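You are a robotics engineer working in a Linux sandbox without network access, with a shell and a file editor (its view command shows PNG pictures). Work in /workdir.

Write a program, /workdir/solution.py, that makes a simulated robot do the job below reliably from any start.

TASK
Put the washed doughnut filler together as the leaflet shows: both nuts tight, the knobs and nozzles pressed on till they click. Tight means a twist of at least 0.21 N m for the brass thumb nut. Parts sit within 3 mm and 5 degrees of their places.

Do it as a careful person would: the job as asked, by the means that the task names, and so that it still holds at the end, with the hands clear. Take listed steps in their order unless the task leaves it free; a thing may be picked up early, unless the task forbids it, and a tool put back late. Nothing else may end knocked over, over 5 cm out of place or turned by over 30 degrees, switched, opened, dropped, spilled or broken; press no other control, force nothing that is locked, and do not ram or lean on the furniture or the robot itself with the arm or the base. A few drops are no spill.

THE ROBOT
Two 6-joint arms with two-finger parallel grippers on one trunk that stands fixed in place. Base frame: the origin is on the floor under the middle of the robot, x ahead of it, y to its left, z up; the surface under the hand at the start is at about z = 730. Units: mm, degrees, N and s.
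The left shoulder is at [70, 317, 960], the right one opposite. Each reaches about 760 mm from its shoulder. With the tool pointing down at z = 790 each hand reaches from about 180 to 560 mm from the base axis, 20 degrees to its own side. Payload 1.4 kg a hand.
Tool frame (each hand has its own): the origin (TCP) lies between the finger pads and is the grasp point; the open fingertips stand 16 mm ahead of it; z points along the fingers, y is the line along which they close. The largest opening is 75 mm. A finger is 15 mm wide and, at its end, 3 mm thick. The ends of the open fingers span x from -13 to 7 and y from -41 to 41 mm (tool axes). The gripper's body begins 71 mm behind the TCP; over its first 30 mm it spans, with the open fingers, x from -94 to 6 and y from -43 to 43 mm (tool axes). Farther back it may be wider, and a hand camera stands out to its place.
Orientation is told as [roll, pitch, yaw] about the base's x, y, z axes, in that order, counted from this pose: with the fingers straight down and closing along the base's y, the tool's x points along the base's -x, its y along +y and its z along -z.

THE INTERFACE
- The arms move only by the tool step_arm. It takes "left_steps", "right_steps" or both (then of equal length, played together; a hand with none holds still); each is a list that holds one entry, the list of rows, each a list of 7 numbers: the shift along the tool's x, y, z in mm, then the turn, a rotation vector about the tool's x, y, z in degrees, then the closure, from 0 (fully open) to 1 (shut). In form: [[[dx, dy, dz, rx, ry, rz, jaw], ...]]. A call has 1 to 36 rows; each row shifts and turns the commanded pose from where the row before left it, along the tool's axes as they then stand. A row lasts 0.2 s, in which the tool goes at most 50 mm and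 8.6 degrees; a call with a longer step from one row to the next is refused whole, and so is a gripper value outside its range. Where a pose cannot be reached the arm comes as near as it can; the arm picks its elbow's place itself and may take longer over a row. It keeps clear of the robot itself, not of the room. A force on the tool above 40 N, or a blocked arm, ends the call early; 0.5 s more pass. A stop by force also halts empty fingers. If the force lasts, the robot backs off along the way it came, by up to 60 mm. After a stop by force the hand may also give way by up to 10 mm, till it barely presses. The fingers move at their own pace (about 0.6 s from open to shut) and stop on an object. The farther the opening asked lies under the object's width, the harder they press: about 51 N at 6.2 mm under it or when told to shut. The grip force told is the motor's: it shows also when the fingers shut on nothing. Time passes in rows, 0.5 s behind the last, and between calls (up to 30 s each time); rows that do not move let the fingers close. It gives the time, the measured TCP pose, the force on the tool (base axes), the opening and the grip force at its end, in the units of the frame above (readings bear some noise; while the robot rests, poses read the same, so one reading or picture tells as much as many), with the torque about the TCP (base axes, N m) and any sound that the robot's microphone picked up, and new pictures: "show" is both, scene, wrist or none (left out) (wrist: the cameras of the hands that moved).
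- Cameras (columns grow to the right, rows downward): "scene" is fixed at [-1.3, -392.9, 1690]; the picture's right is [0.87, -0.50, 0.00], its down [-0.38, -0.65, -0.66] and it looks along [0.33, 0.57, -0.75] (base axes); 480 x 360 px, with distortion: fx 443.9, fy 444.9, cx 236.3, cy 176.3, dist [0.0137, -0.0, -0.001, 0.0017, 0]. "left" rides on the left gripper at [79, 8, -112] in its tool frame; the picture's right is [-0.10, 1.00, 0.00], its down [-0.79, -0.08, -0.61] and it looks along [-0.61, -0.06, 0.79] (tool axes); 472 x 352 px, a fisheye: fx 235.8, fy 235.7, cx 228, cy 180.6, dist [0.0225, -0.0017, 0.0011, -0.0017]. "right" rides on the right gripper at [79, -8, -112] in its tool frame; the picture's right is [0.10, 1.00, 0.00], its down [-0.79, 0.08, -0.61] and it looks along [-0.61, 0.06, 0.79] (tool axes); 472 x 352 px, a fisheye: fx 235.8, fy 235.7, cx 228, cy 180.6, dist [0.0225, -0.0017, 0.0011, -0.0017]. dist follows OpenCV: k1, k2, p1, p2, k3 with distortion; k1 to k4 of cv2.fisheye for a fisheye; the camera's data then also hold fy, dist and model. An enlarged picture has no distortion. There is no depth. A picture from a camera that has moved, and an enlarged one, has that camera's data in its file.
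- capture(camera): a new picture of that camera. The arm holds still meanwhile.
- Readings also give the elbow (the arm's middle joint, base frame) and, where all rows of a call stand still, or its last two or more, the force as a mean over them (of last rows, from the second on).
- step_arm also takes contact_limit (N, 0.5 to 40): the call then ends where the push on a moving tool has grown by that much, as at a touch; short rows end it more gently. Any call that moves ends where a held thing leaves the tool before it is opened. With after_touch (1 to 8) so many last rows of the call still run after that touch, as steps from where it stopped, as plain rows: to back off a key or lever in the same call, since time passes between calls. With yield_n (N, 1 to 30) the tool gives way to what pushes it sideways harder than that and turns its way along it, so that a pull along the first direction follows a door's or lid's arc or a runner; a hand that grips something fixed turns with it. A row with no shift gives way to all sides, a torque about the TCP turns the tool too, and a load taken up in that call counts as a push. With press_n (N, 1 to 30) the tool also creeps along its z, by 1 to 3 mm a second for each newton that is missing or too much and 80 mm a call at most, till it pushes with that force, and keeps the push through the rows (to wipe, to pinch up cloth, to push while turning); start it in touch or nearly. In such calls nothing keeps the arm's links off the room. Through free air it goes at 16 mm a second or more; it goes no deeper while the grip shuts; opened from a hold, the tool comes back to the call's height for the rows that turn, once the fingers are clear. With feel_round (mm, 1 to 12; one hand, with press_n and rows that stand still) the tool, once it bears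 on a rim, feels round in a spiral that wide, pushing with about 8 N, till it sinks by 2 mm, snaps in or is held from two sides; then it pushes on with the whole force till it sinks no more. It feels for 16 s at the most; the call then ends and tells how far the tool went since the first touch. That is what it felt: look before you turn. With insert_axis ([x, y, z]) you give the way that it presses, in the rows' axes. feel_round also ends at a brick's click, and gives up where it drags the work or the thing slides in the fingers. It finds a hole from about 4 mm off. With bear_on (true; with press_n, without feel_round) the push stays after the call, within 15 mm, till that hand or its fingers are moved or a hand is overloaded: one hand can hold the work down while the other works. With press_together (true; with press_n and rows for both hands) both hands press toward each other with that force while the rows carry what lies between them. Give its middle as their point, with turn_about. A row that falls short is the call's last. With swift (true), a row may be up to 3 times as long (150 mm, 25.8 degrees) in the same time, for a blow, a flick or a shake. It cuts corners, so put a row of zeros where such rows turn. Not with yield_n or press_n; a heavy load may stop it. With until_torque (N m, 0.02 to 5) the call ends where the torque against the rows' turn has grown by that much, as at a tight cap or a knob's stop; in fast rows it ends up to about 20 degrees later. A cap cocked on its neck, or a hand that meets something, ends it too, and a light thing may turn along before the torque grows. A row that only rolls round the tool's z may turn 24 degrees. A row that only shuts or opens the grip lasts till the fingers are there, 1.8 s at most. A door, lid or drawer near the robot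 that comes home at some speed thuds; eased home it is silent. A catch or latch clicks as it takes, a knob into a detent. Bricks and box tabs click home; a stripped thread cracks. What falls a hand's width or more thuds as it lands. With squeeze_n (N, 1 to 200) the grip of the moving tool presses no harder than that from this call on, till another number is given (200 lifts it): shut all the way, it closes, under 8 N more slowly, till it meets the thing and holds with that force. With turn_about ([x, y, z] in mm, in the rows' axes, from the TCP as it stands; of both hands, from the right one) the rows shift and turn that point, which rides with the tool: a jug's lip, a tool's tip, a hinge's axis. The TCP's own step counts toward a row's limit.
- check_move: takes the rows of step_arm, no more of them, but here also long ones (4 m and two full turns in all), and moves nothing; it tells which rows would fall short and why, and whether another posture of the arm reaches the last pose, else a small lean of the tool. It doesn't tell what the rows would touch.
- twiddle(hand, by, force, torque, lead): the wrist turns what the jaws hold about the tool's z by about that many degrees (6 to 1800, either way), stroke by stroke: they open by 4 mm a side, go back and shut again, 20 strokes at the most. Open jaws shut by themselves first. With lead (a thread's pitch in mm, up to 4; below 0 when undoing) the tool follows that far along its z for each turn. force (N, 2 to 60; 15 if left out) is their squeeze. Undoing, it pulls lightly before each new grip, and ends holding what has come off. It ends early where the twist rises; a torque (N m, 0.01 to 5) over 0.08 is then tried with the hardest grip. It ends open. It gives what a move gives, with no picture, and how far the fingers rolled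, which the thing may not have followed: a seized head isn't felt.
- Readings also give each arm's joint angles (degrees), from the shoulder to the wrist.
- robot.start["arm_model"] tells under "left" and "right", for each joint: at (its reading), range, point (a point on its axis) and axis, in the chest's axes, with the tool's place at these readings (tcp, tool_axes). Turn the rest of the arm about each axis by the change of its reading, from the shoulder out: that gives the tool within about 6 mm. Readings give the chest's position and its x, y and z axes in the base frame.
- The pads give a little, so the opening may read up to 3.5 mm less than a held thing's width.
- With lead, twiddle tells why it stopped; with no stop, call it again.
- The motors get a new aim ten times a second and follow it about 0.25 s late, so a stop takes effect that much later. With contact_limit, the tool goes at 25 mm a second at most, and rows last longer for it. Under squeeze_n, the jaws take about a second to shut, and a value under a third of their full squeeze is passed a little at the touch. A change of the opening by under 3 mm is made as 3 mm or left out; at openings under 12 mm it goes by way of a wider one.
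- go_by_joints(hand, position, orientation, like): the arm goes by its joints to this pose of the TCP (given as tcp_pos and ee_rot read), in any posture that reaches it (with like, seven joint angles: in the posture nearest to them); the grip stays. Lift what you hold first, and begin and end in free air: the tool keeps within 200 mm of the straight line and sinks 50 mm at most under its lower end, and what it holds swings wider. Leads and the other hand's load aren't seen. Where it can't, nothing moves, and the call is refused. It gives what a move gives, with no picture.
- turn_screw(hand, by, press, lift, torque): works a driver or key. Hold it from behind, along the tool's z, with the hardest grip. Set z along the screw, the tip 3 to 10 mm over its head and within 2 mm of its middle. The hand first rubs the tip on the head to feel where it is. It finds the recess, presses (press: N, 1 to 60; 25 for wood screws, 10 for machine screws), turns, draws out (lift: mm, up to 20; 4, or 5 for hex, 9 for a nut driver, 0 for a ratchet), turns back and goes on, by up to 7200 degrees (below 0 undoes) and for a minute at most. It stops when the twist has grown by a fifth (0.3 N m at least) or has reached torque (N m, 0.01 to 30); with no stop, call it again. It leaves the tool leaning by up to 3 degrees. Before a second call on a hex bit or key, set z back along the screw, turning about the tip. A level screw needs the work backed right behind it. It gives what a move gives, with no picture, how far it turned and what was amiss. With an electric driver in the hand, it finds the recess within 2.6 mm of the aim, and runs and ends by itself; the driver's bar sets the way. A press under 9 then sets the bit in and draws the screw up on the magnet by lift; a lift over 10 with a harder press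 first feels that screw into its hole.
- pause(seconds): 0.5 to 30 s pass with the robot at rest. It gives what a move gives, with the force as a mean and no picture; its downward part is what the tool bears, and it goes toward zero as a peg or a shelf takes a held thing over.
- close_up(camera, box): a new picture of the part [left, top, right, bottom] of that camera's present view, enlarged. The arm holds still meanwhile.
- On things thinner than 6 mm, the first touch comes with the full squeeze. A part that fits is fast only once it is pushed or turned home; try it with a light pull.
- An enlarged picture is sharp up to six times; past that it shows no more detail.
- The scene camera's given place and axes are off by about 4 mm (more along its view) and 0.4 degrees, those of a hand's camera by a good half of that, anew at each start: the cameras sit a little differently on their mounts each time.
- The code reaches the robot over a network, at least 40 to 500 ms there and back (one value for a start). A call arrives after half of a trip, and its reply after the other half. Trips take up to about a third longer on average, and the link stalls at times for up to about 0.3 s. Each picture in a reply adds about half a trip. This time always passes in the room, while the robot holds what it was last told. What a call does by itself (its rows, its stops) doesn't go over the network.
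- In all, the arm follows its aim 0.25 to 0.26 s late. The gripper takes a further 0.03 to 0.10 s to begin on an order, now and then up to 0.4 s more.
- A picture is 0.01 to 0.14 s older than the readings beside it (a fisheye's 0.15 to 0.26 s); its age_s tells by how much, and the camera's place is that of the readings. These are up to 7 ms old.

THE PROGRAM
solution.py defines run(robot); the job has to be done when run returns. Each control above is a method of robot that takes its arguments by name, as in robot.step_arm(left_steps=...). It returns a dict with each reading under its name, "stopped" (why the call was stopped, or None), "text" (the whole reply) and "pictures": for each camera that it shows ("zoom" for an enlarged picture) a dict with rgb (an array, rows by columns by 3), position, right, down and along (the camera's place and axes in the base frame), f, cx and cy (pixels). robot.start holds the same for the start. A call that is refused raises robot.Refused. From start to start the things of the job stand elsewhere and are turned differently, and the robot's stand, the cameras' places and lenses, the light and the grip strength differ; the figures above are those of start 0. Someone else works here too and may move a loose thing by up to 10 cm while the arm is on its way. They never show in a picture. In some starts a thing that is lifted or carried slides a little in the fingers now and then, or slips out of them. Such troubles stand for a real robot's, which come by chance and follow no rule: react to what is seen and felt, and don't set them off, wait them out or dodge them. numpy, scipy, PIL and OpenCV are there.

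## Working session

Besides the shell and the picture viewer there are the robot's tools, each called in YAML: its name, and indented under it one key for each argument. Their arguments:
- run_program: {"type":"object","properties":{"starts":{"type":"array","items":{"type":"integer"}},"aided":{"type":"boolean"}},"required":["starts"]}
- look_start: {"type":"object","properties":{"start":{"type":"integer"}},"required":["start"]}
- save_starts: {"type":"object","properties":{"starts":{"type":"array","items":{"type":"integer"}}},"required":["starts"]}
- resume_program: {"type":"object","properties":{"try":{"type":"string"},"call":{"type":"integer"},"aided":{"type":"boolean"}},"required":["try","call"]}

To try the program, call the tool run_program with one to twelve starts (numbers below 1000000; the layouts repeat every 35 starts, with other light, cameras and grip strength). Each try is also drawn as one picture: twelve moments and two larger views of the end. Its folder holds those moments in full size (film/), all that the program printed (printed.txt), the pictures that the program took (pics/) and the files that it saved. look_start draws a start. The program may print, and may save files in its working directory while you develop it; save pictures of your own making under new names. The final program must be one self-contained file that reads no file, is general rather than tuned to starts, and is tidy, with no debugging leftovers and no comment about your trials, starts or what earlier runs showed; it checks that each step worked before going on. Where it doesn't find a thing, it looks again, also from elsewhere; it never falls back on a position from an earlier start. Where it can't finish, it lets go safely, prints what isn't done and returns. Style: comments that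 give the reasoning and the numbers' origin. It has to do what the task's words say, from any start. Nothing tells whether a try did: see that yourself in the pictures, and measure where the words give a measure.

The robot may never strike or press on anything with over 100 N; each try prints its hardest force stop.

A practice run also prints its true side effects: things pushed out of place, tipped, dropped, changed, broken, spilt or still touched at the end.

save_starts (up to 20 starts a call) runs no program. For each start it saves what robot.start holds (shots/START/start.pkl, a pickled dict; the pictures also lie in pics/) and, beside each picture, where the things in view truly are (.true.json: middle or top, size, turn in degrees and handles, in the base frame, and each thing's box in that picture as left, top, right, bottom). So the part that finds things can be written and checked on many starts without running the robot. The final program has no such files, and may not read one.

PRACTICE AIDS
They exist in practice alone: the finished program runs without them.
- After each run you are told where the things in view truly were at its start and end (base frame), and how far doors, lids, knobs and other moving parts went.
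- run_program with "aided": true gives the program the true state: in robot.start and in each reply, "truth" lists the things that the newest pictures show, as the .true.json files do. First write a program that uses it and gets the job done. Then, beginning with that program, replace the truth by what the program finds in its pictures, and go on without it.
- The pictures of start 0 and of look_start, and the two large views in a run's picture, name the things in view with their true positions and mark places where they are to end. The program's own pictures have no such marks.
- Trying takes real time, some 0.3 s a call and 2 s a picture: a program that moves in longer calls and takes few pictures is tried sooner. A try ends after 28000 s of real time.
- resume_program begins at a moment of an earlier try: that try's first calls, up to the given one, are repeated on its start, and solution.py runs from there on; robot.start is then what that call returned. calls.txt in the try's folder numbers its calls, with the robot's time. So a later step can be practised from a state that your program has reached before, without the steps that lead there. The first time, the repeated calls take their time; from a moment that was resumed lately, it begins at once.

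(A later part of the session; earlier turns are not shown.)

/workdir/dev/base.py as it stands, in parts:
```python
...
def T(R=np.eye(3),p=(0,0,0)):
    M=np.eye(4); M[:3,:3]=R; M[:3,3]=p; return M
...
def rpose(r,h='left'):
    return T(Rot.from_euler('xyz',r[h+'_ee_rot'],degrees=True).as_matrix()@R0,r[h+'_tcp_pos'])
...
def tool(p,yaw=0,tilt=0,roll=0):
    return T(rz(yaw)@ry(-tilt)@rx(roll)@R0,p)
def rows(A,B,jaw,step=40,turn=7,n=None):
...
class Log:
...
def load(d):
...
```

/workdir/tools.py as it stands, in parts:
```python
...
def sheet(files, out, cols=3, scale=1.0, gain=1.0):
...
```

run_program:
  starts: [0,3,5,7,10,13]

```text
start 0: the program ran to its end; ended at 99 s after 51 calls; force stops 0; side effects: none; picture: runs/006_start0/film.png
truly, at the start (base frame, mm): red valve ball middle [333.0, 684.0, 739.0], turned 103.0 degrees; steel barrel middle [405.0, 674.0, 760.0], turned 5.0 degrees; white piston middle [451.0, 578.0, 796.0], turned -92.0 degrees; steel barrel middle [541.0, 325.0, 760.0], turned 101.0 degrees; white piston middle [449.0, 523.0, 796.0], turned -92.0 degrees; red valve ball middle [497.0, 623.0, 739.0], turned -59.0 degrees; steel barrel middle [283.0, 666.0, 760.0], turned 23.0 degrees; white piston middle [448.0, 468.0, 796.0], turned -92.0 degrees; grey clamp plate middle [405.0, -45.0, 760.0], turned 0.0 degrees; red press bar middle [405.0, -113.0, 760.0], turned 0.0 degrees; black knob middle [286.0, 583.0, 763.0], turned -92.0 degrees; white nozzle middle [312.0, 29.0, 750.0], turned -90.0 degrees; black knob middle [284.0, 528.0, 762.0], turned -92.0 degrees; white nozzle middle [312.0, 84.0, 750.0], turned -90.0 degrees; black knob middle [283.0, 473.0, 762.0], turned -92.0 degrees; white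 nozzle middle [447.0, 83.0, 750.0], turned -90.0 degrees
truly, at the end (base frame, mm): red valve ball middle [333.0, 684.0, 739.0], turned 103.0 degrees; steel barrel middle [405.0, 674.0, 760.0], turned 5.0 degrees; white piston middle [451.0, 578.0, 796.0], turned -92.0 degrees; red valve ball middle [489.0, 669.0, 739.0], turned -153.0 degrees; steel barrel middle [541.0, 325.0, 760.0], turned 101.0 degrees; white piston middle [449.0, 523.0, 796.0], turned -92.0 degrees; steel barrel middle [283.0, 666.0, 760.0], turned 23.0 degrees; white piston middle [448.0, 468.0, 796.0], turned -92.0 degrees; grey clamp plate middle [405.0, -45.0, 760.0], turned 0.0 degrees; red press bar middle [405.0, -113.0, 760.0], turned 0.0 degrees; black knob middle [286.0, 583.0, 763.0], turned -92.0 degrees; white nozzle middle [312.0, 29.0, 750.0], turned -90.0 degrees; black knob middle [284.0, 528.0, 762.0], turned -92.0 degrees; white nozzle middle [312.0, 84.0, 750.0], turned -90.0 degrees; black knob middle [283.0, 473.0, 762.0], turned -92.0 degrees; white nozzle middle [447.0, 83.0, 750.0], turned -90.0 degrees
24

start 3: the program ran to its end; ended at 73 s after 51 calls; force stops 0; side effects: none; picture: runs/006_start3/film.png
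truly, at the start (base frame, mm): red valve ball middle [385.0, 658.0, 739.0], turned -14.0 degrees; steel barrel middle [282.0, 601.0, 760.0], turned 58.0 degrees; white piston middle [578.0, 582.0, 796.0], turned -87.0 degrees; red valve ball middle [664.0, 591.0, 739.0], turned 45.0 degrees; steel barrel middle [413.0, 385.0, 760.0], turned -10.0 degrees; white piston middle [581.0, 528.0, 796.0], turned -87.0 degrees; red valve ball middle [289.0, 347.0, 739.0], turned 117.0 degrees; steel barrel middle [544.0, 683.0, 760.0], turned -29.0 degrees; white piston middle [584.0, 473.0, 796.0], turned -87.0 degrees; grey clamp plate middle [422.0, -72.0, 760.0], turned -5.0 degrees; red press bar middle [416.0, -140.0, 760.0], turned -5.0 degrees; black knob middle [413.0, 573.0, 763.0], turned -87.0 degrees; white nozzle middle [334.0, 9.0, 750.0], turned -95.0 degrees; black knob middle [416.0, 518.0, 762.0], turned -87.0 degrees; white nozzle middle [339.0, 64.0, 750.0], turned -95.0 degrees; black knob middle [419.0, 463.0, 762.0], turned -87.0 degrees
truly, at the end (base frame, mm): red valve ball middle [385.0, 658.0, 739.0], turned -14.0 degrees; steel barrel middle [282.0, 601.0, 760.0], turned 58.0 degrees; white piston middle [578.0, 582.0, 796.0], turned -87.0 degrees; red valve ball middle [664.0, 591.0, 739.0], turned 45.0 degrees; steel barrel middle [413.0, 385.0, 760.0], turned -10.0 degrees; white piston middle [581.0, 528.0, 796.0], turned -87.0 degrees; red valve ball middle [289.0, 347.0, 739.0], turned 117.0 degrees; steel barrel middle [544.0, 683.0, 760.0], turned -29.0 degrees; white piston middle [584.0, 473.0, 796.0], turned -87.0 degrees; grey clamp plate middle [422.0, -72.0, 760.0], turned -5.0 degrees; red press bar middle [416.0, -140.0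, 760.0], turned -5.0 degrees; black knob middle [413.0, 573.0, 763.0], turned -87.0 degrees; white nozzle middle [334.0, 9.0, 750.0], turned -95.0 degrees; black knob middle [416.0, 518.0, 762.0], turned -87.0 degrees; white nozzle middle [339.0, 64.0, 750.0], turned -95.0 degrees; black knob middle [419.0, 463.0, 762.0], turned -87.0 degrees
24

start 5: the program ran to its end; ended at 82 s after 51 calls; force stops 0; side effects: none; picture: runs/006_start5/film.png
truly, at the start (base frame, mm): red valve ball middle [272.0, 668.0, 739.0], turned -127.0 degrees; steel barrel middle [541.0, 656.0, 760.0], turned 116.0 degrees; white piston middle [520.0, 585.0, 796.0], turned -90.0 degrees; red valve ball middle [252.0, 505.0, 739.0], turned -47.0 degrees; steel barrel middle [383.0, 429.0, 761.0], turned 65.0 degrees; white piston middle [520.0, 530.0, 796.0], turned -90.0 degrees; red valve ball middle [306.0, 320.0, 739.0], turned 94.0 degrees; steel barrel middle [431.0, 663.0, 760.0], turned -139.0 degrees; white piston middle [520.0, 475.0, 796.0], turned -90.0 degrees; grey clamp plate middle [396.0, -67.0, 760.0], turned -5.0 degrees; red press bar middle [390.0, -134.0, 760.0], turned -5.0 degrees; black knob middle [355.0, 585.0, 763.0], turned -90.0 degrees; white nozzle middle [309.0, 15.0, 750.0], turned -95.0 degrees; black knob middle [355.0, 530.0, 762.0], turned -90.0 degrees; white nozzle middle [314.0, 70.0, 750.0], turned -95.0 degrees; black knob middle [355.0, 475.0, 762.0], turned -90.0 degrees
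truly, at the end (base frame, mm): red valve ball middle [272.0, 668.0, 739.0], turned -127.0 degrees; steel barrel middle [541.0, 656.0, 760.0], turned 116.0 degrees; white piston middle [520.0, 585.0, 796.0], turned -90.0 degrees; red valve ball middle [252.0, 505.0, 739.0], turned -47.0 degrees; steel barrel middle [383.0, 429.0, 761.0], turned 65.0 degrees; white piston middle [520.0, 530.0, 796.0], turned -90.0 degrees; red valve ball middle [306.0, 320.0, 739.0], turned 94.0 degrees; steel barrel middle [431.0, 663.0, 760.0], turned -139.0 degrees; white piston middle [520.0, 475.0, 796.0], turned -90.0 degrees; grey clamp plate middle [396.0, -67.0, 760.0], turned -5.0 degrees; red press bar middle [390.0, -134.0, 760.0], turned -5.0 degrees; black knob middle [355.0, 585.0, 763.0], turned -90.0 degrees; white nozzle middle [309.0, 15.0, 750.0], turned -95.0 degrees; black knob middle [355.0, 530.0, 762.0], turned -90.0 degrees; white nozzle middle [314.0, 70.0, 750.0], turned -95.0 degrees; black knob middle [355.0, 475.0, 762.0], turned -90.0 degrees
24

start 7: the program ran to its end; ended at 94 s after 50 calls; force stops 0; side effects: none; picture: runs/006_start7/film.png
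truly, at the start (base frame, mm): red valve ball middle [360.0, 233.0, 739.0], turned -17.0 degrees; steel barrel middle [347.0, 302.0, 760.0], turned 48.0 degrees; white piston middle [563.0, 505.0, 796.0], turned -104.0 degrees; red valve ball middle [320.0, 211.0, 739.0], turned -47.0 degrees; steel barrel middle [665.0, 452.0, 748.0], turned -105.0 degrees; white piston middle [550.0, 452.0, 796.0], turned -104.0 degrees; red valve ball middle [249.0, 396.0, 739.0], turned 85.0 degrees; steel barrel middle [610.0, 168.0, 760.0], turned 7.0 degrees; white piston middle [537.0, 398.0, 796.0], turned -104.0 degrees; grey clamp plate middle [419.0, -81.0, 760.0], turned -1.0 degrees; red press bar middle [417.0, -149.0, 760.0], turned -1.0 degrees; black knob middle [403.0, 545.0, 763.0], turned -104.0 degrees; white nozzle middle [326.0, -6.0, 750.0], turned -91.0 degrees; black knob middle [390.0, 492.0, 762.0], turned -104.0 degrees; white nozzle middle [327.0, 49.0, 750.0], turned -91.0 degrees; black knob middle [377.0, 439.0, 762.0], turned -104.0 degrees
truly, at the end (base frame, mm): red valve ball middle [360.0, 233.0, 739.0], turned -17.0 degrees; steel barrel middle [347.0, 302.0, 760.0], turned 48.0 degrees; white piston middle [563.0, 505.0, 796.0], turned -104.0 degrees; red valve ball middle [320.0, 211.0, 739.0], turned -47.0 degrees; steel barrel middle [665.0, 452.0, 748.0], turned -105.0 degrees; white piston middle [550.0, 452.0, 796.0], turned -104.0 degrees; red valve ball middle [249.0, 396.0, 739.0], turned 85.0 degrees; steel barrel middle [610.0, 168.0, 760.0], turned 7.0 degrees; white piston middle [537.0, 398.0, 796.0], turned -104.0 degrees; grey clamp plate middle [419.0, -81.0, 760.0], turned -1.0 degrees; red press bar middle [417.0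, -149.0, 760.0], turned -1.0 degrees; white nozzle middle [326.0, -6.0, 750.0], turned -91.0 degrees; white nozzle middle [327.0, 49.0, 750.0], turned -91.0 degrees; black knob middle [377.0, 439.0, 762.0], turned -104.0 degrees; white nozzle middle [462.0, 47.0, 750.0], turned -91.0 degrees; brass thumb nut middle [545.0, 24.0, 750.0], turned -114.0 degrees
24

start 10: the program ran to its end; ended at 100 s after 50 calls; force stops 0; side effects: none; picture: runs/006_start10/film.png
truly, at the start (base frame, mm): red valve ball middle [358.0, 683.0, 739.0], turned -47.0 degrees; steel barrel middle [424.0, 411.0, 766.0], turned 70.0 degrees; white piston middle [425.0, 566.0, 796.0], turned -94.0 degrees; red valve ball middle [259.0, 257.0, 739.0], turned -178.0 degrees; steel barrel middle [483.0, 443.0, 760.0], turned -24.0 degrees; white piston middle [422.0, 511.0, 796.0], turned -94.0 degrees; steel barrel middle [270.0, 168.0, 760.0], turned 123.0 degrees; white piston middle [418.0, 456.0, 796.0], turned -94.0 degrees; grey clamp plate middle [323.0, -38.0, 760.0], turned -5.0 degrees; red press bar middle [317.0, -106.0, 760.0], turned -5.0 degrees; black knob middle [261.0, 577.0, 763.0], turned -94.0 degrees; white nozzle middle [236.0, 44.0, 750.0], turned -95.0 degrees; black knob middle [257.0, 522.0, 762.0], turned -94.0 degrees; white nozzle middle [241.0, 99.0, 750.0], turned -95.0 degrees; black knob middle [253.0, 467.0, 762.0], turned -94.0 degrees; white nozzle middle [375.0, 87.0, 750.0], turned -95.0 degrees
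truly, at the end (base frame, mm): red valve ball middle [358.0, 683.0, 739.0], turned -47.0 degrees; steel barrel middle [424.0, 411.0, 766.0], turned 70.0 degrees; white piston middle [425.0, 566.0, 796.0], turned -94.0 degrees; red valve ball middle [259.0, 257.0, 739.0], turned -178.0 degrees; steel barrel middle [483.0, 443.0, 760.0], turned -24.0 degrees; white piston middle [422.0, 511.0, 796.0], turned -94.0 degrees; red valve ball middle [557.0, 521.0, 739.0], turned 160.0 degrees; steel barrel middle [270.0, 168.0, 760.0], turned 123.0 degrees; white piston middle [418.0, 456.0, 796.0], turned -94.0 degrees; grey clamp plate middle [323.0, -38.0, 760.0], turned -5.0 degrees; red press bar middle [317.0, -106.0, 760.0], turned -5.0 degrees; black knob middle [261.0, 577.0, 763.0], turned -94.0 degrees; white nozzle middle [236.0, 44.0, 750.0], turned -95.0 degrees; black knob middle [257.0, 522.0, 762.0], turned -94.0 degrees; white nozzle middle [241.0, 99.0, 750.0], turned -95.0 degrees; black knob middle [253.0, 467.0, 762.0], turned -94.0 degrees
24

start 13: the program ran to its end; ended at 69 s after 51 calls; force stops 0; side effects: none; picture: runs/006_start13/film.png
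truly, at the start (base frame, mm): red valve ball middle [577.0, 500.0, 739.0], turned -162.0 degrees; steel barrel middle [437.0, 427.0, 760.0], turned -29.0 degrees; white piston middle [520.0, 585.0, 796.0], turned -90.0 degrees; red valve ball middle [258.0, 352.0, 739.0], turned 122.0 degrees; steel barrel middle [516.0, 651.0, 760.0], turned -159.0 degrees; white piston middle [520.0, 530.0, 796.0], turned -90.0 degrees; steel barrel middle [273.0, 415.0, 760.0], turned 79.0 degrees; white piston middle [520.0, 475.0, 796.0], turned -90.0 degrees; grey clamp plate middle [402.0, -13.0, 760.0], turned 0.0 degrees; red press bar middle [402.0, -81.0, 760.0], turned 0.0 degrees; black knob middle [355.0, 585.0, 763.0], turned -90.0 degrees; white nozzle middle [308.0, 61.0, 750.0], turned -90.0 degrees; black knob middle [355.0, 530.0, 762.0], turned -90.0 degrees; white nozzle middle [308.0, 116.0, 750.0], turned -90.0 degrees; black knob middle [355.0, 475.0, 762.0], turned -90.0 degrees; white nozzle middle [443.0, 116.0, 750.0], turned -90.0 degrees
truly, at the end (base frame, mm): red valve ball middle [577.0, 500.0, 739.0], turned -162.0 degrees; steel barrel middle [437.0, 427.0, 760.0], turned -29.0 degrees; white piston middle [520.0, 585.0, 796.0], turned -90.0 degrees; red valve ball middle [258.0, 352.0, 739.0], turned 122.0 degrees; steel barrel middle [516.0, 651.0, 760.0], turned -159.0 degrees; white piston middle [520.0, 530.0, 796.0], turned -90.0 degrees; red valve ball middle [600.0, 397.0, 739.0], turned -83.0 degrees; steel barrel middle [273.0, 415.0, 760.0], turned 79.0 degrees; white piston middle [520.0, 475.0, 796.0], turned -90.0 degrees; grey clamp plate middle [402.0, -13.0, 760.0], turned 0.0 degrees; red press bar middle [402.0, -81.0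, 760.0], turned 0.0 degrees; black knob middle [355.0, 585.0, 763.0], turned -90.0 degrees; white nozzle middle [308.0, 61.0, 750.0], turned -90.0 degrees; black knob middle [355.0, 530.0, 762.0], turned -90.0 degrees; white nozzle middle [308.0, 116.0, 750.0], turned -90.0 degrees; black knob middle [355.0, 475.0, 762.0], turned -90.0 degrees
24
```

```bash
cd /workdir; ls runs
```

```text
002_start1
003_start0
005_start0
005_start14
005_start7
005_start9
006_start0
006_start10
006_start13
006_start3
006_start5
006_start7
```

```bash
cd /workdir; cat > tmp/v.py <<'E'
import sys; sys.path.insert(0,'dev'); sys.path.insert(0,'.')
from base import *; from tools import sheet
L=load('runs/006_start5')
z=[r['pictures']['zoom']['rgb'] for n,k,r in L if n=='close_up' and k['camera']=='left']
sheet([z[i] for i in (1,3,4,5,7,8,9,10,11,14,15,16)],'tmp/s.png',cols=4,gain=1.1)
z=[]
for s in (0,3,5,7,10,13):
    L=load(f'runs/006_start{s}')
    z+=[r['pictures']['zoom']['rgb'] for n,k,r in L if n=='close_up' and k['camera']=='scene']
sheet(z[:16],'tmp/s2.png',cols=4,gain=1.6)
E
python3 tmp/v.py
```

```text
(no output)
```

View /workdir/tmp/s.png

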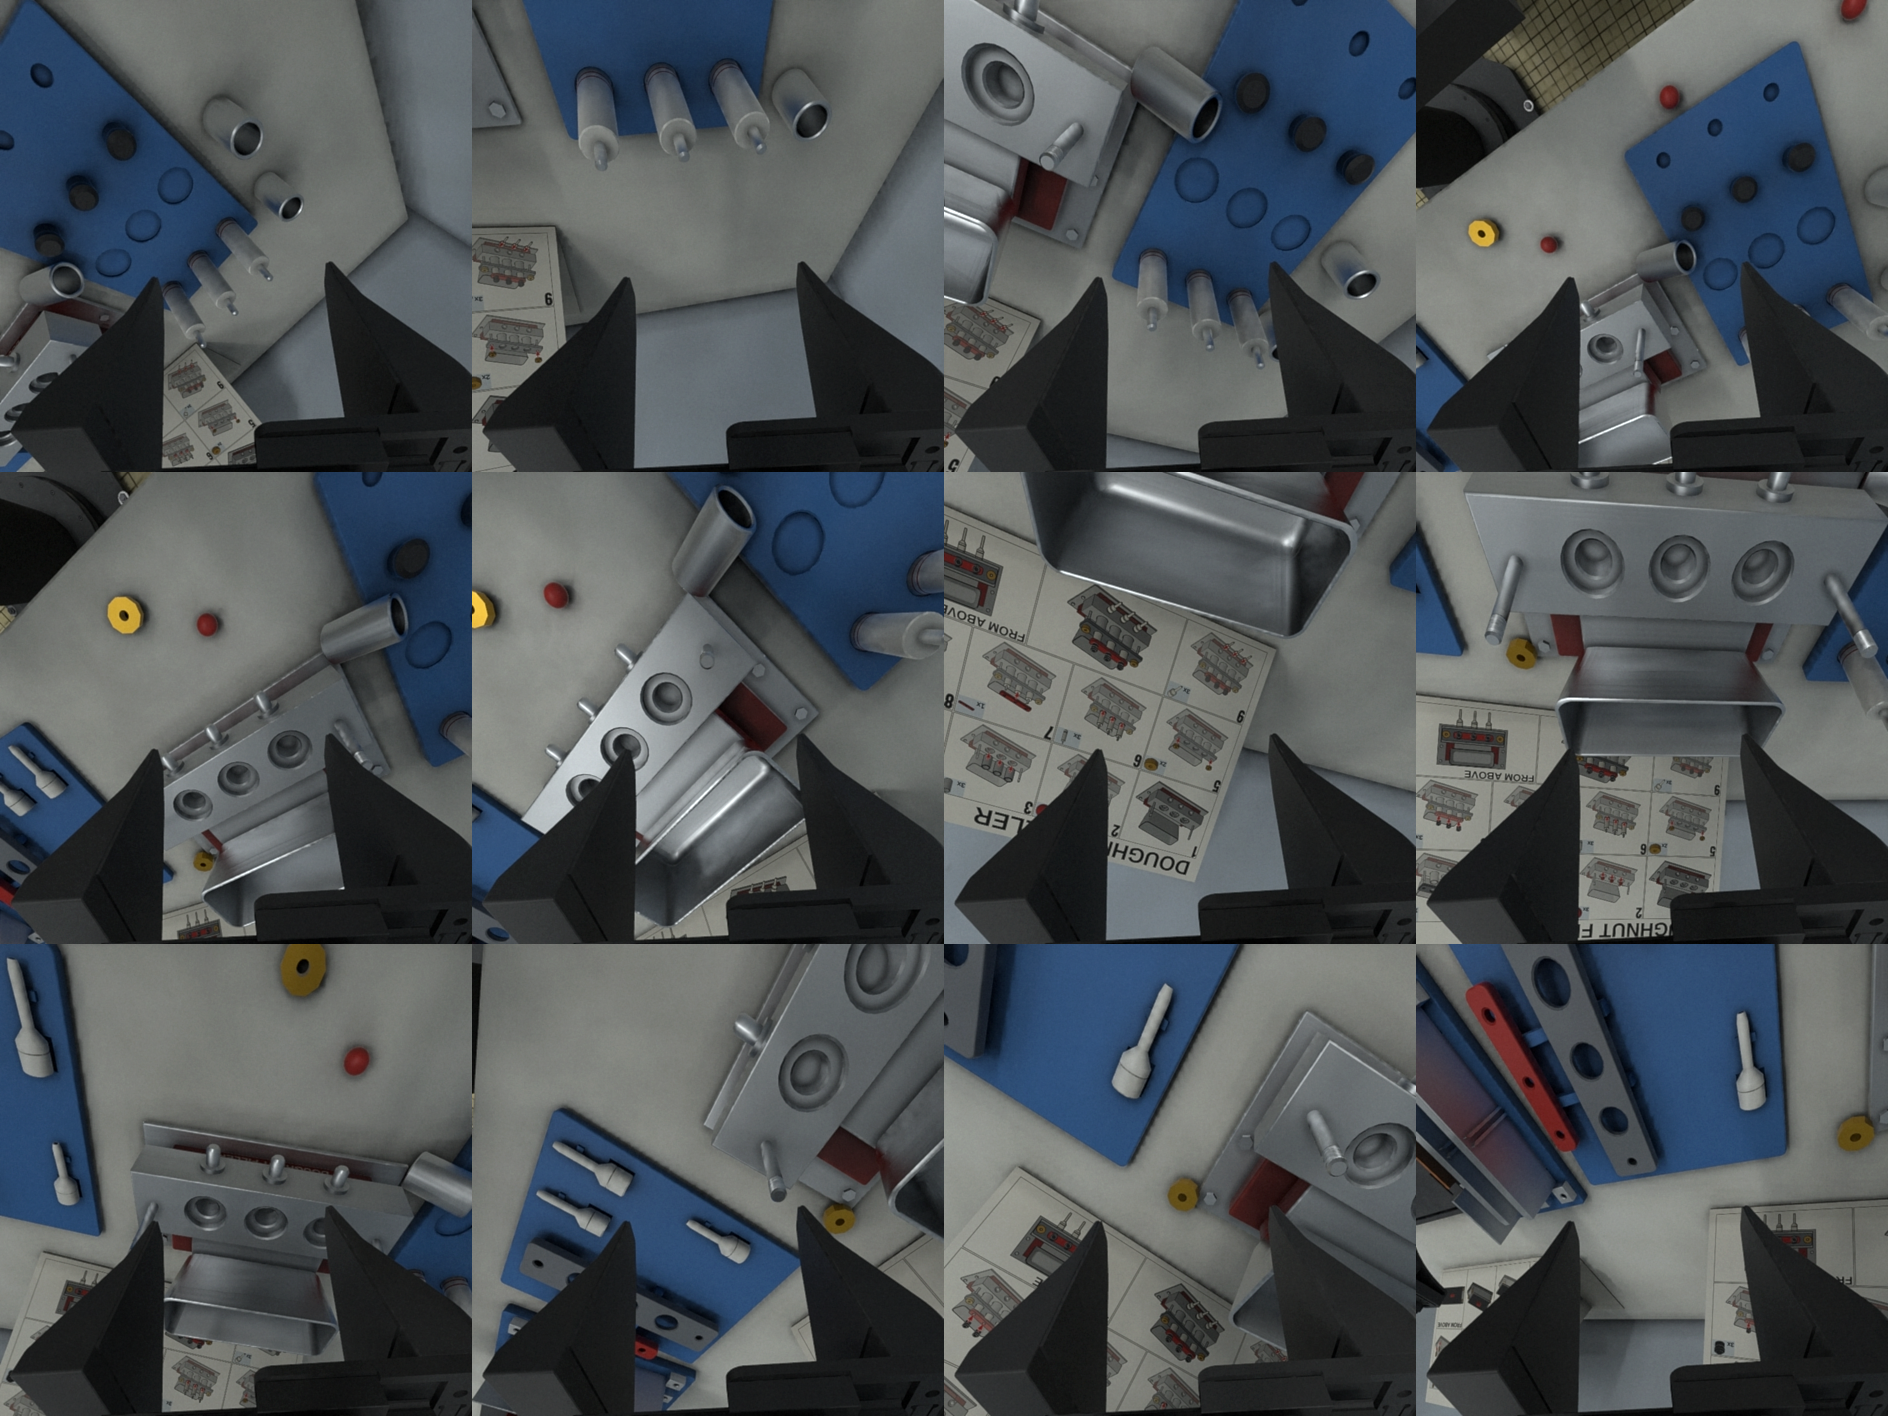

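View /workdir/tmp/s2.png

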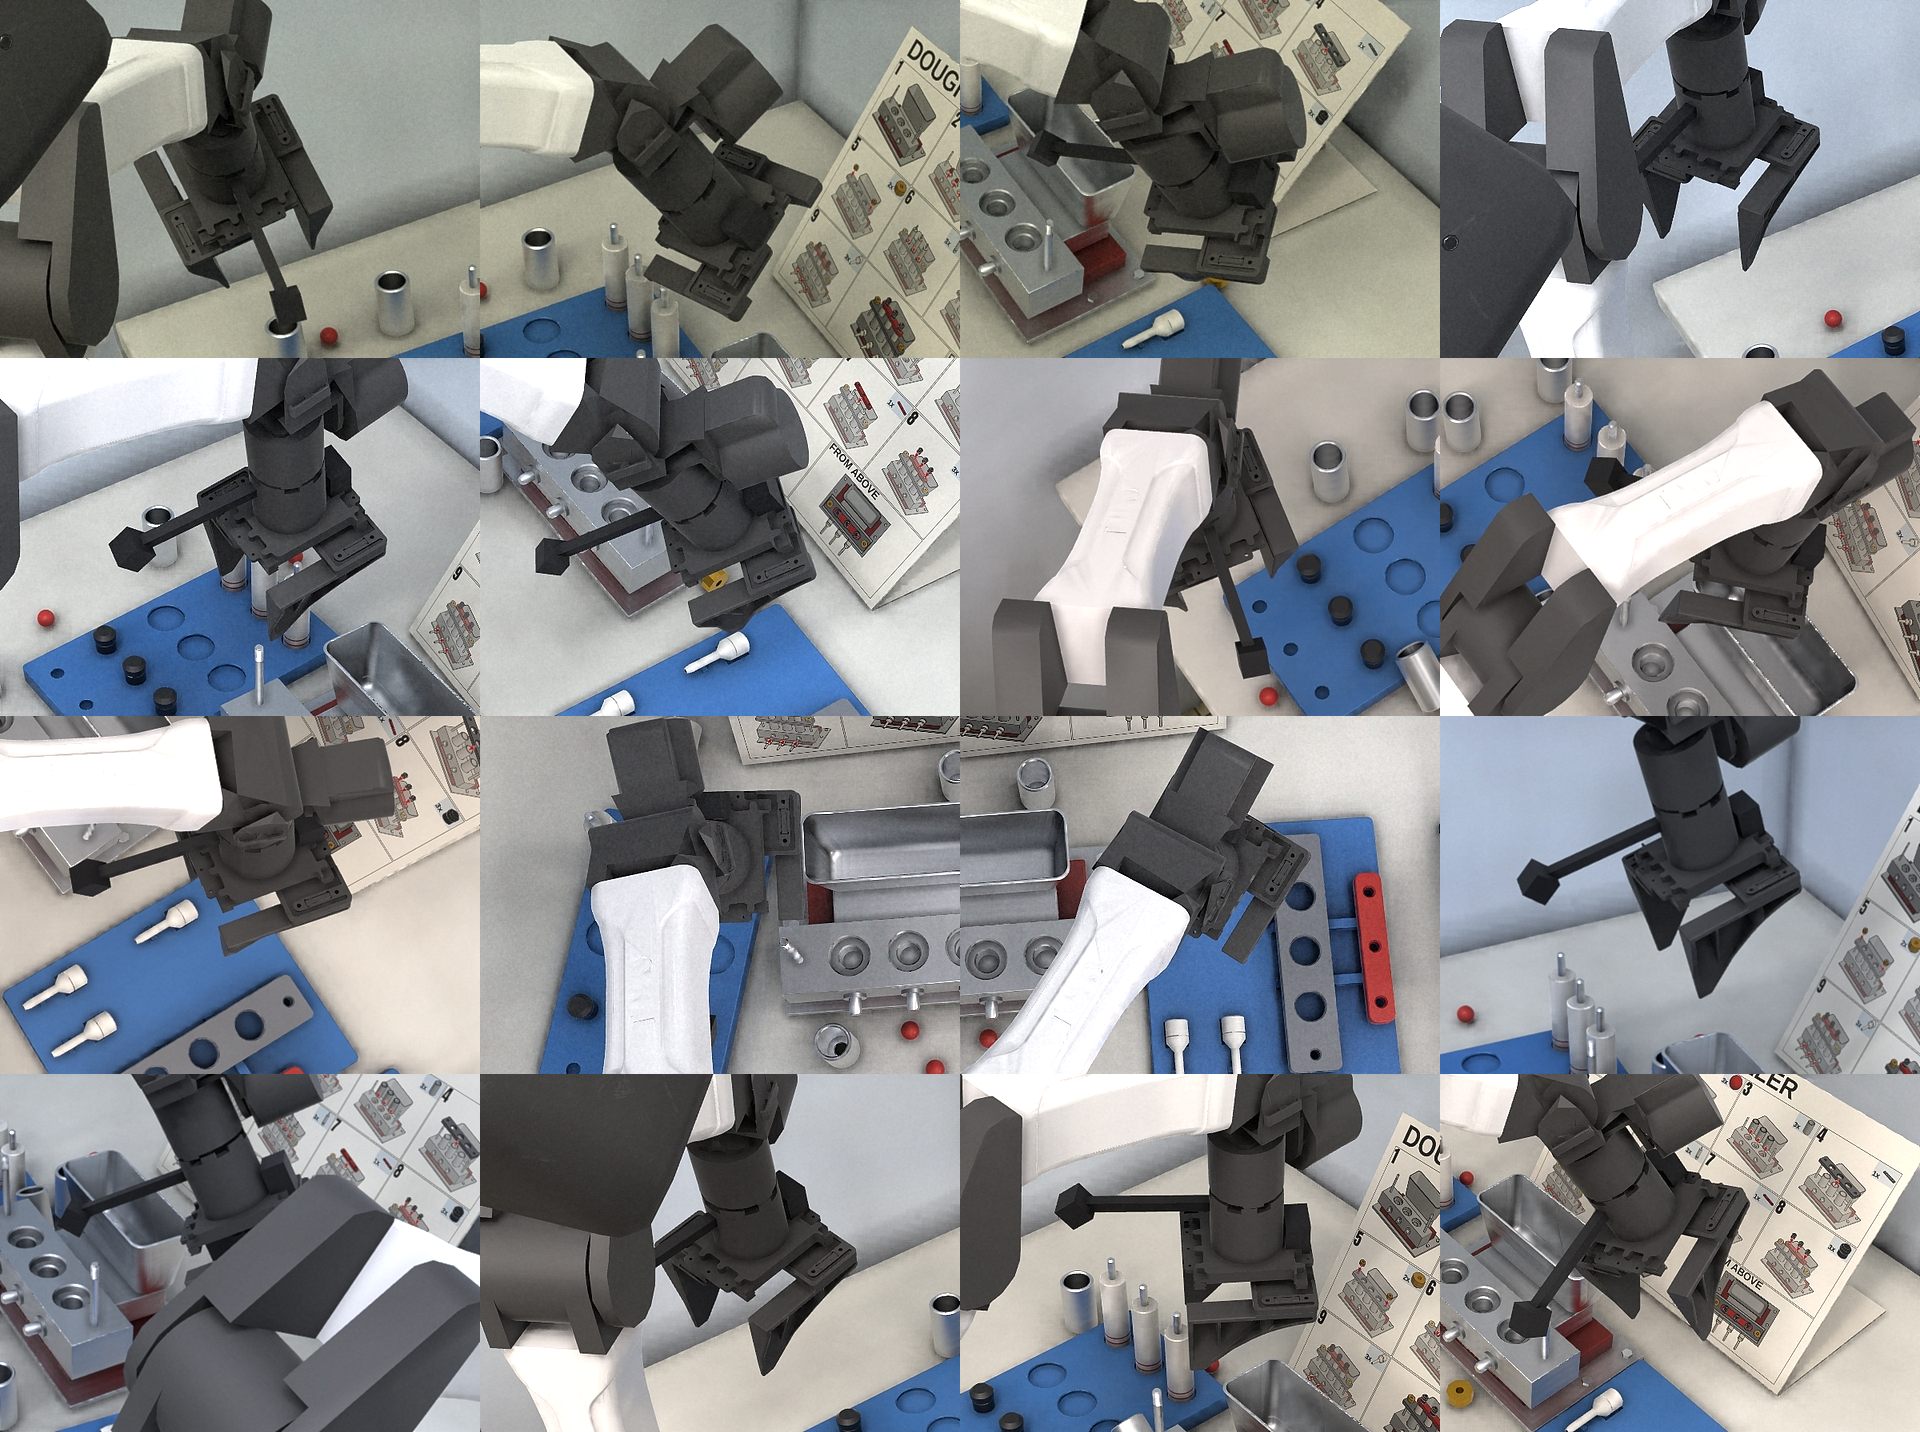

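```bash
cd /workdir; cat > solution.py <<'E'
import sys; sys.path.insert(0,'/workdir/dev')
from base import *
def run(robot):
    robot=Log(robot)
    cur=rpose(robot.start)
    M=tool((120,520,1010),70,10)
    robot.step_arm(left_steps=[rows(cur,M,0)+[[0]*7]*2])
    c=robot.start['pictures']['scene']
    for u in range(0,480,80):
        for v in range(0,360,60):
            d=c['along']+c['right']*(u+40-c['cx'])/c['f']+c['down']*(v+30-c['cy'])/c['f']
            p=c['position']+d*(770-c['position'][2])/d[2]
            if 150<p[0]<900 and -260<p[1]<720: robot.close_up(camera='scene',box=[u,v,u+80,v+60])
E
cat >> dev/base.py <<'E'
class Cam:
    def __init__(s,p):
        s.rgb=p['rgb']; s.T=T(np.array([p['right'],p['down'],p['along']]).T,p['position'])
        u,_,v=np.linalg.svd(s.T[:3,:3]); s.T[:3,:3]=u@v
        s.f=np.array([p['f'],p.get('fy',p['f'])]); s.c=np.array([p['cx'],p['cy']]); s.model=p.get('model'); s.d=p.get('dist')
    def proj(s,P):
        X=(np.asarray(P,float)-s.T[:3,3])@s.T[:3,:3]
        if s.model=='fisheye':
            r=np.hypot(X[...,0],X[...,1])+1e-9; t=np.arctan2(r,X[...,2]); t2=t*t; k=s.d
            x=X[...,:2]*(t*(1+t2*(k[0]+t2*(k[1]+t2*(k[2]+t2*k[3]))))/r)[...,None]
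        else:
            x=X[...,:2]/np.maximum(X[...,2:],1e-3)
            if s.model=='radial':
                k=s.d; r2=(x*x).sum(-1); a,b=x[...,0],x[...,1]; g=1+k[0]*r2+k[1]*r2*r2
                x=np.stack([a*g+2*k[2]*a*b+k[3]*(r2+2*a*a),b*g+k[2]*(r2+2*b*b)+2*k[3]*a*b],-1)
        return x*s.f+s.c
def ortho(cams,F,z,xr,yr,res):
    xs=np.arange(xr[1],xr[0],-res); ys=np.arange(yr[1],yr[0],-res)
    X,Y=np.meshgrid(xs,ys,indexing='ij'); P=np.stack([X,Y,X*0+z],-1)@F[:3,:3].T+F[:3,3]
    out=np.zeros(X.shape+(3,),np.uint8)
    for c in cams:
        uv=c.proj(P).astype(np.float32); h,w=c.rgb.shape[:2]
        m=(uv[...,0]>=0)&(uv[...,0]<=w-1)&(uv[...,1]>=0)&(uv[...,1]<=h-1)
        if m.any(): out[m]=cv2.remap(c.rgb,uv[...,0],uv[...,1],cv2.INTER_LINEAR)[m]
    return out
def grid(im,xr,yr,res,step=20):
    im=im.copy()
    for x in range(int(np.ceil(xr[0]/step))*step,int(xr[1]),step):
        v=int(round((xr[1]-x)/res)); im[v:v+1,::4]=(255,255,0); cv2.putText(im,str(x),(0,v),0,.4,(0,255,0),1)
    for y in range(int(np.ceil(yr[0]/step))*step,int(yr[1]),step):
        u=int(round((yr[1]-y)/res)); im[::4,u:u+1]=(255,255,0); cv2.putText(im,str(y),(u,10),0,.4,(0,255,0),1)
    return im
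E
```

```text
(no output)
```

run_program:
  starts: [51,16]

```text
start 51: the program ran to its end; ended at 11 s after 24 calls; force stops 0; side effects: none; picture: runs/007_start51/film.png
truly, at the start (base frame, mm): red valve ball middle [582.0, 499.0, 739.0], turned 85.0 degrees; steel barrel middle [376.0, 647.0, 760.0], turned -117.0 degrees; white piston middle [520.0, 585.0, 796.0], turned -90.0 degrees; red valve ball middle [390.0, 421.0, 739.0], turned 94.0 degrees; steel barrel middle [240.0, 364.0, 760.0], turned -163.0 degrees; white piston middle [520.0, 530.0, 796.0], turned -90.0 degrees; red valve ball middle [273.0, 184.0, 739.0], turned -4.0 degrees; steel barrel middle [612.0, 336.0, 760.0], turned -153.0 degrees; white piston middle [520.0, 475.0, 796.0], turned -90.0 degrees; grey clamp plate middle [433.0, -44.0, 760.0], turned -11.0 degrees; red press bar middle [420.0, -111.0, 760.0], turned -11.0 degrees; black knob middle [355.0, 585.0, 763.0], turned -90.0 degrees; white nozzle middle [355.0, 46.0, 750.0], turned -101.0 degrees; black knob middle [355.0, 530.0, 762.0], turned -90.0 degrees; white nozzle middle [365.0, 100.0, 750.0], turned -101.0 degrees; black knob middle [355.0, 475.0, 762.0], turned -90.0 degrees
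truly, at the end (base frame, mm): red valve ball middle [582.0, 499.0, 739.0], turned 85.0 degrees; steel barrel middle [376.0, 647.0, 760.0], turned -117.0 degrees; white piston middle [520.0, 585.0, 796.0], turned -90.0 degrees; red valve ball middle [390.0, 421.0, 739.0], turned 94.0 degrees; steel barrel middle [240.0, 364.0, 760.0], turned -163.0 degrees; white piston middle [520.0, 530.0, 796.0], turned -90.0 degrees; red valve ball middle [273.0, 184.0, 739.0], turned -4.0 degrees; steel barrel middle [612.0, 336.0, 760.0], turned -153.0 degrees; white piston middle [520.0, 475.0, 796.0], turned -90.0 degrees; grey clamp plate middle [433.0, -44.0, 760.0], turned -11.0 degrees; red press bar middle [420.0, -111.0, 760.0], turned -11.0 degrees; black knob middle [355.0, 585.0, 763.0], turned -90.0 degrees; white nozzle middle [355.0, 46.0, 750.0], turned -101.0 degrees; black knob middle [355.0, 530.0, 762.0], turned -90.0 degrees; white nozzle middle [365.0, 100.0, 750.0], turned -101.0 degrees; black knob middle [355.0, 475.0, 762.0], turned -90.0 degrees

start 16: the program ran to its end; ended at 5 s after 19 calls; force stops 0; side effects: none; picture: runs/007_start16/film.png
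truly, at the start (base frame, mm): steel barrel middle [376.0, 647.0, 760.0], turned -117.0 degrees; white piston middle [520.0, 585.0, 796.0], turned -90.0 degrees; red valve ball middle [390.0, 421.0, 739.0], turned 94.0 degrees; steel barrel middle [240.0, 364.0, 760.0], turned -163.0 degrees; white piston middle [520.0, 530.0, 796.0], turned -90.0 degrees; red valve ball middle [273.0, 184.0, 739.0], turned -4.0 degrees; steel barrel middle [612.0, 336.0, 760.0], turned -153.0 degrees; white piston middle [520.0, 475.0, 796.0], turned -90.0 degrees; grey clamp plate middle [433.0, -44.0, 760.0], turned -11.0 degrees; red press bar middle [420.0, -111.0, 760.0], turned -11.0 degrees; black knob middle [355.0, 585.0, 763.0], turned -90.0 degrees; white nozzle middle [355.0, 46.0, 750.0], turned -101.0 degrees; black knob middle [355.0, 530.0, 762.0], turned -90.0 degrees; white nozzle middle [365.0, 100.0, 750.0], turned -101.0 degrees; black knob middle [355.0, 475.0, 762.0], turned -90.0 degrees; white nozzle middle [498.0, 75.0, 750.0], turned -101.0 degrees
truly, at the end (base frame, mm): steel barrel middle [376.0, 647.0, 760.0], turned -117.0 degrees; white piston middle [520.0, 585.0, 796.0], turned -90.0 degrees; red valve ball middle [390.0, 421.0, 739.0], turned 94.0 degrees; steel barrel middle [240.0, 364.0, 760.0], turned -163.0 degrees; white piston middle [520.0, 530.0, 796.0], turned -90.0 degrees; red valve ball middle [273.0, 184.0, 739.0], turned -4.0 degrees; steel barrel middle [612.0, 336.0, 760.0], turned -153.0 degrees; white piston middle [520.0, 475.0, 796.0], turned -90.0 degrees; grey clamp plate middle [433.0, -44.0, 760.0], turned -11.0 degrees; red press bar middle [420.0, -111.0, 760.0], turned -11.0 degrees; black knob middle [355.0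, 585.0, 763.0], turned -90.0 degrees; white nozzle middle [355.0, 46.0, 750.0], turned -101.0 degrees; black knob middle [355.0, 530.0, 762.0], turned -90.0 degrees; white nozzle middle [365.0, 100.0, 750.0], turned -101.0 degrees; black knob middle [355.0, 475.0, 762.0], turned -90.0 degrees; white nozzle middle [498.0, 75.0, 750.0], turned -101.0 degrees
```

```bash
cd /workdir; cat > tmp/v.py <<'E'
import sys; sys.path.insert(0,'dev'); sys.path.insert(0,'.')
from base import *; from tools import sheet
ims=[]
for s in (51,16):
    L=load(f'runs/007_start{s}')
    C=[Cam(r['pictures']['zoom']) for n,k,r in L if n=='close_up']
    if s==51: sheet([grid(ortho(C,np.eye(4),730,(170,900),(-250,780),.6),(170,900),(-250,780),.6,50)],'tmp/s2.png',cols=1,gain=1.3)
    xr,yr=(350,650),(100,440)
    ims.append(grid(ortho(C,np.eye(4),800,xr,yr,.35),xr,yr,.35))
sheet(ims,'tmp/s.png',cols=2,gain=1.3)
E
python3 tmp/v.py
```

```text
(no output)
```

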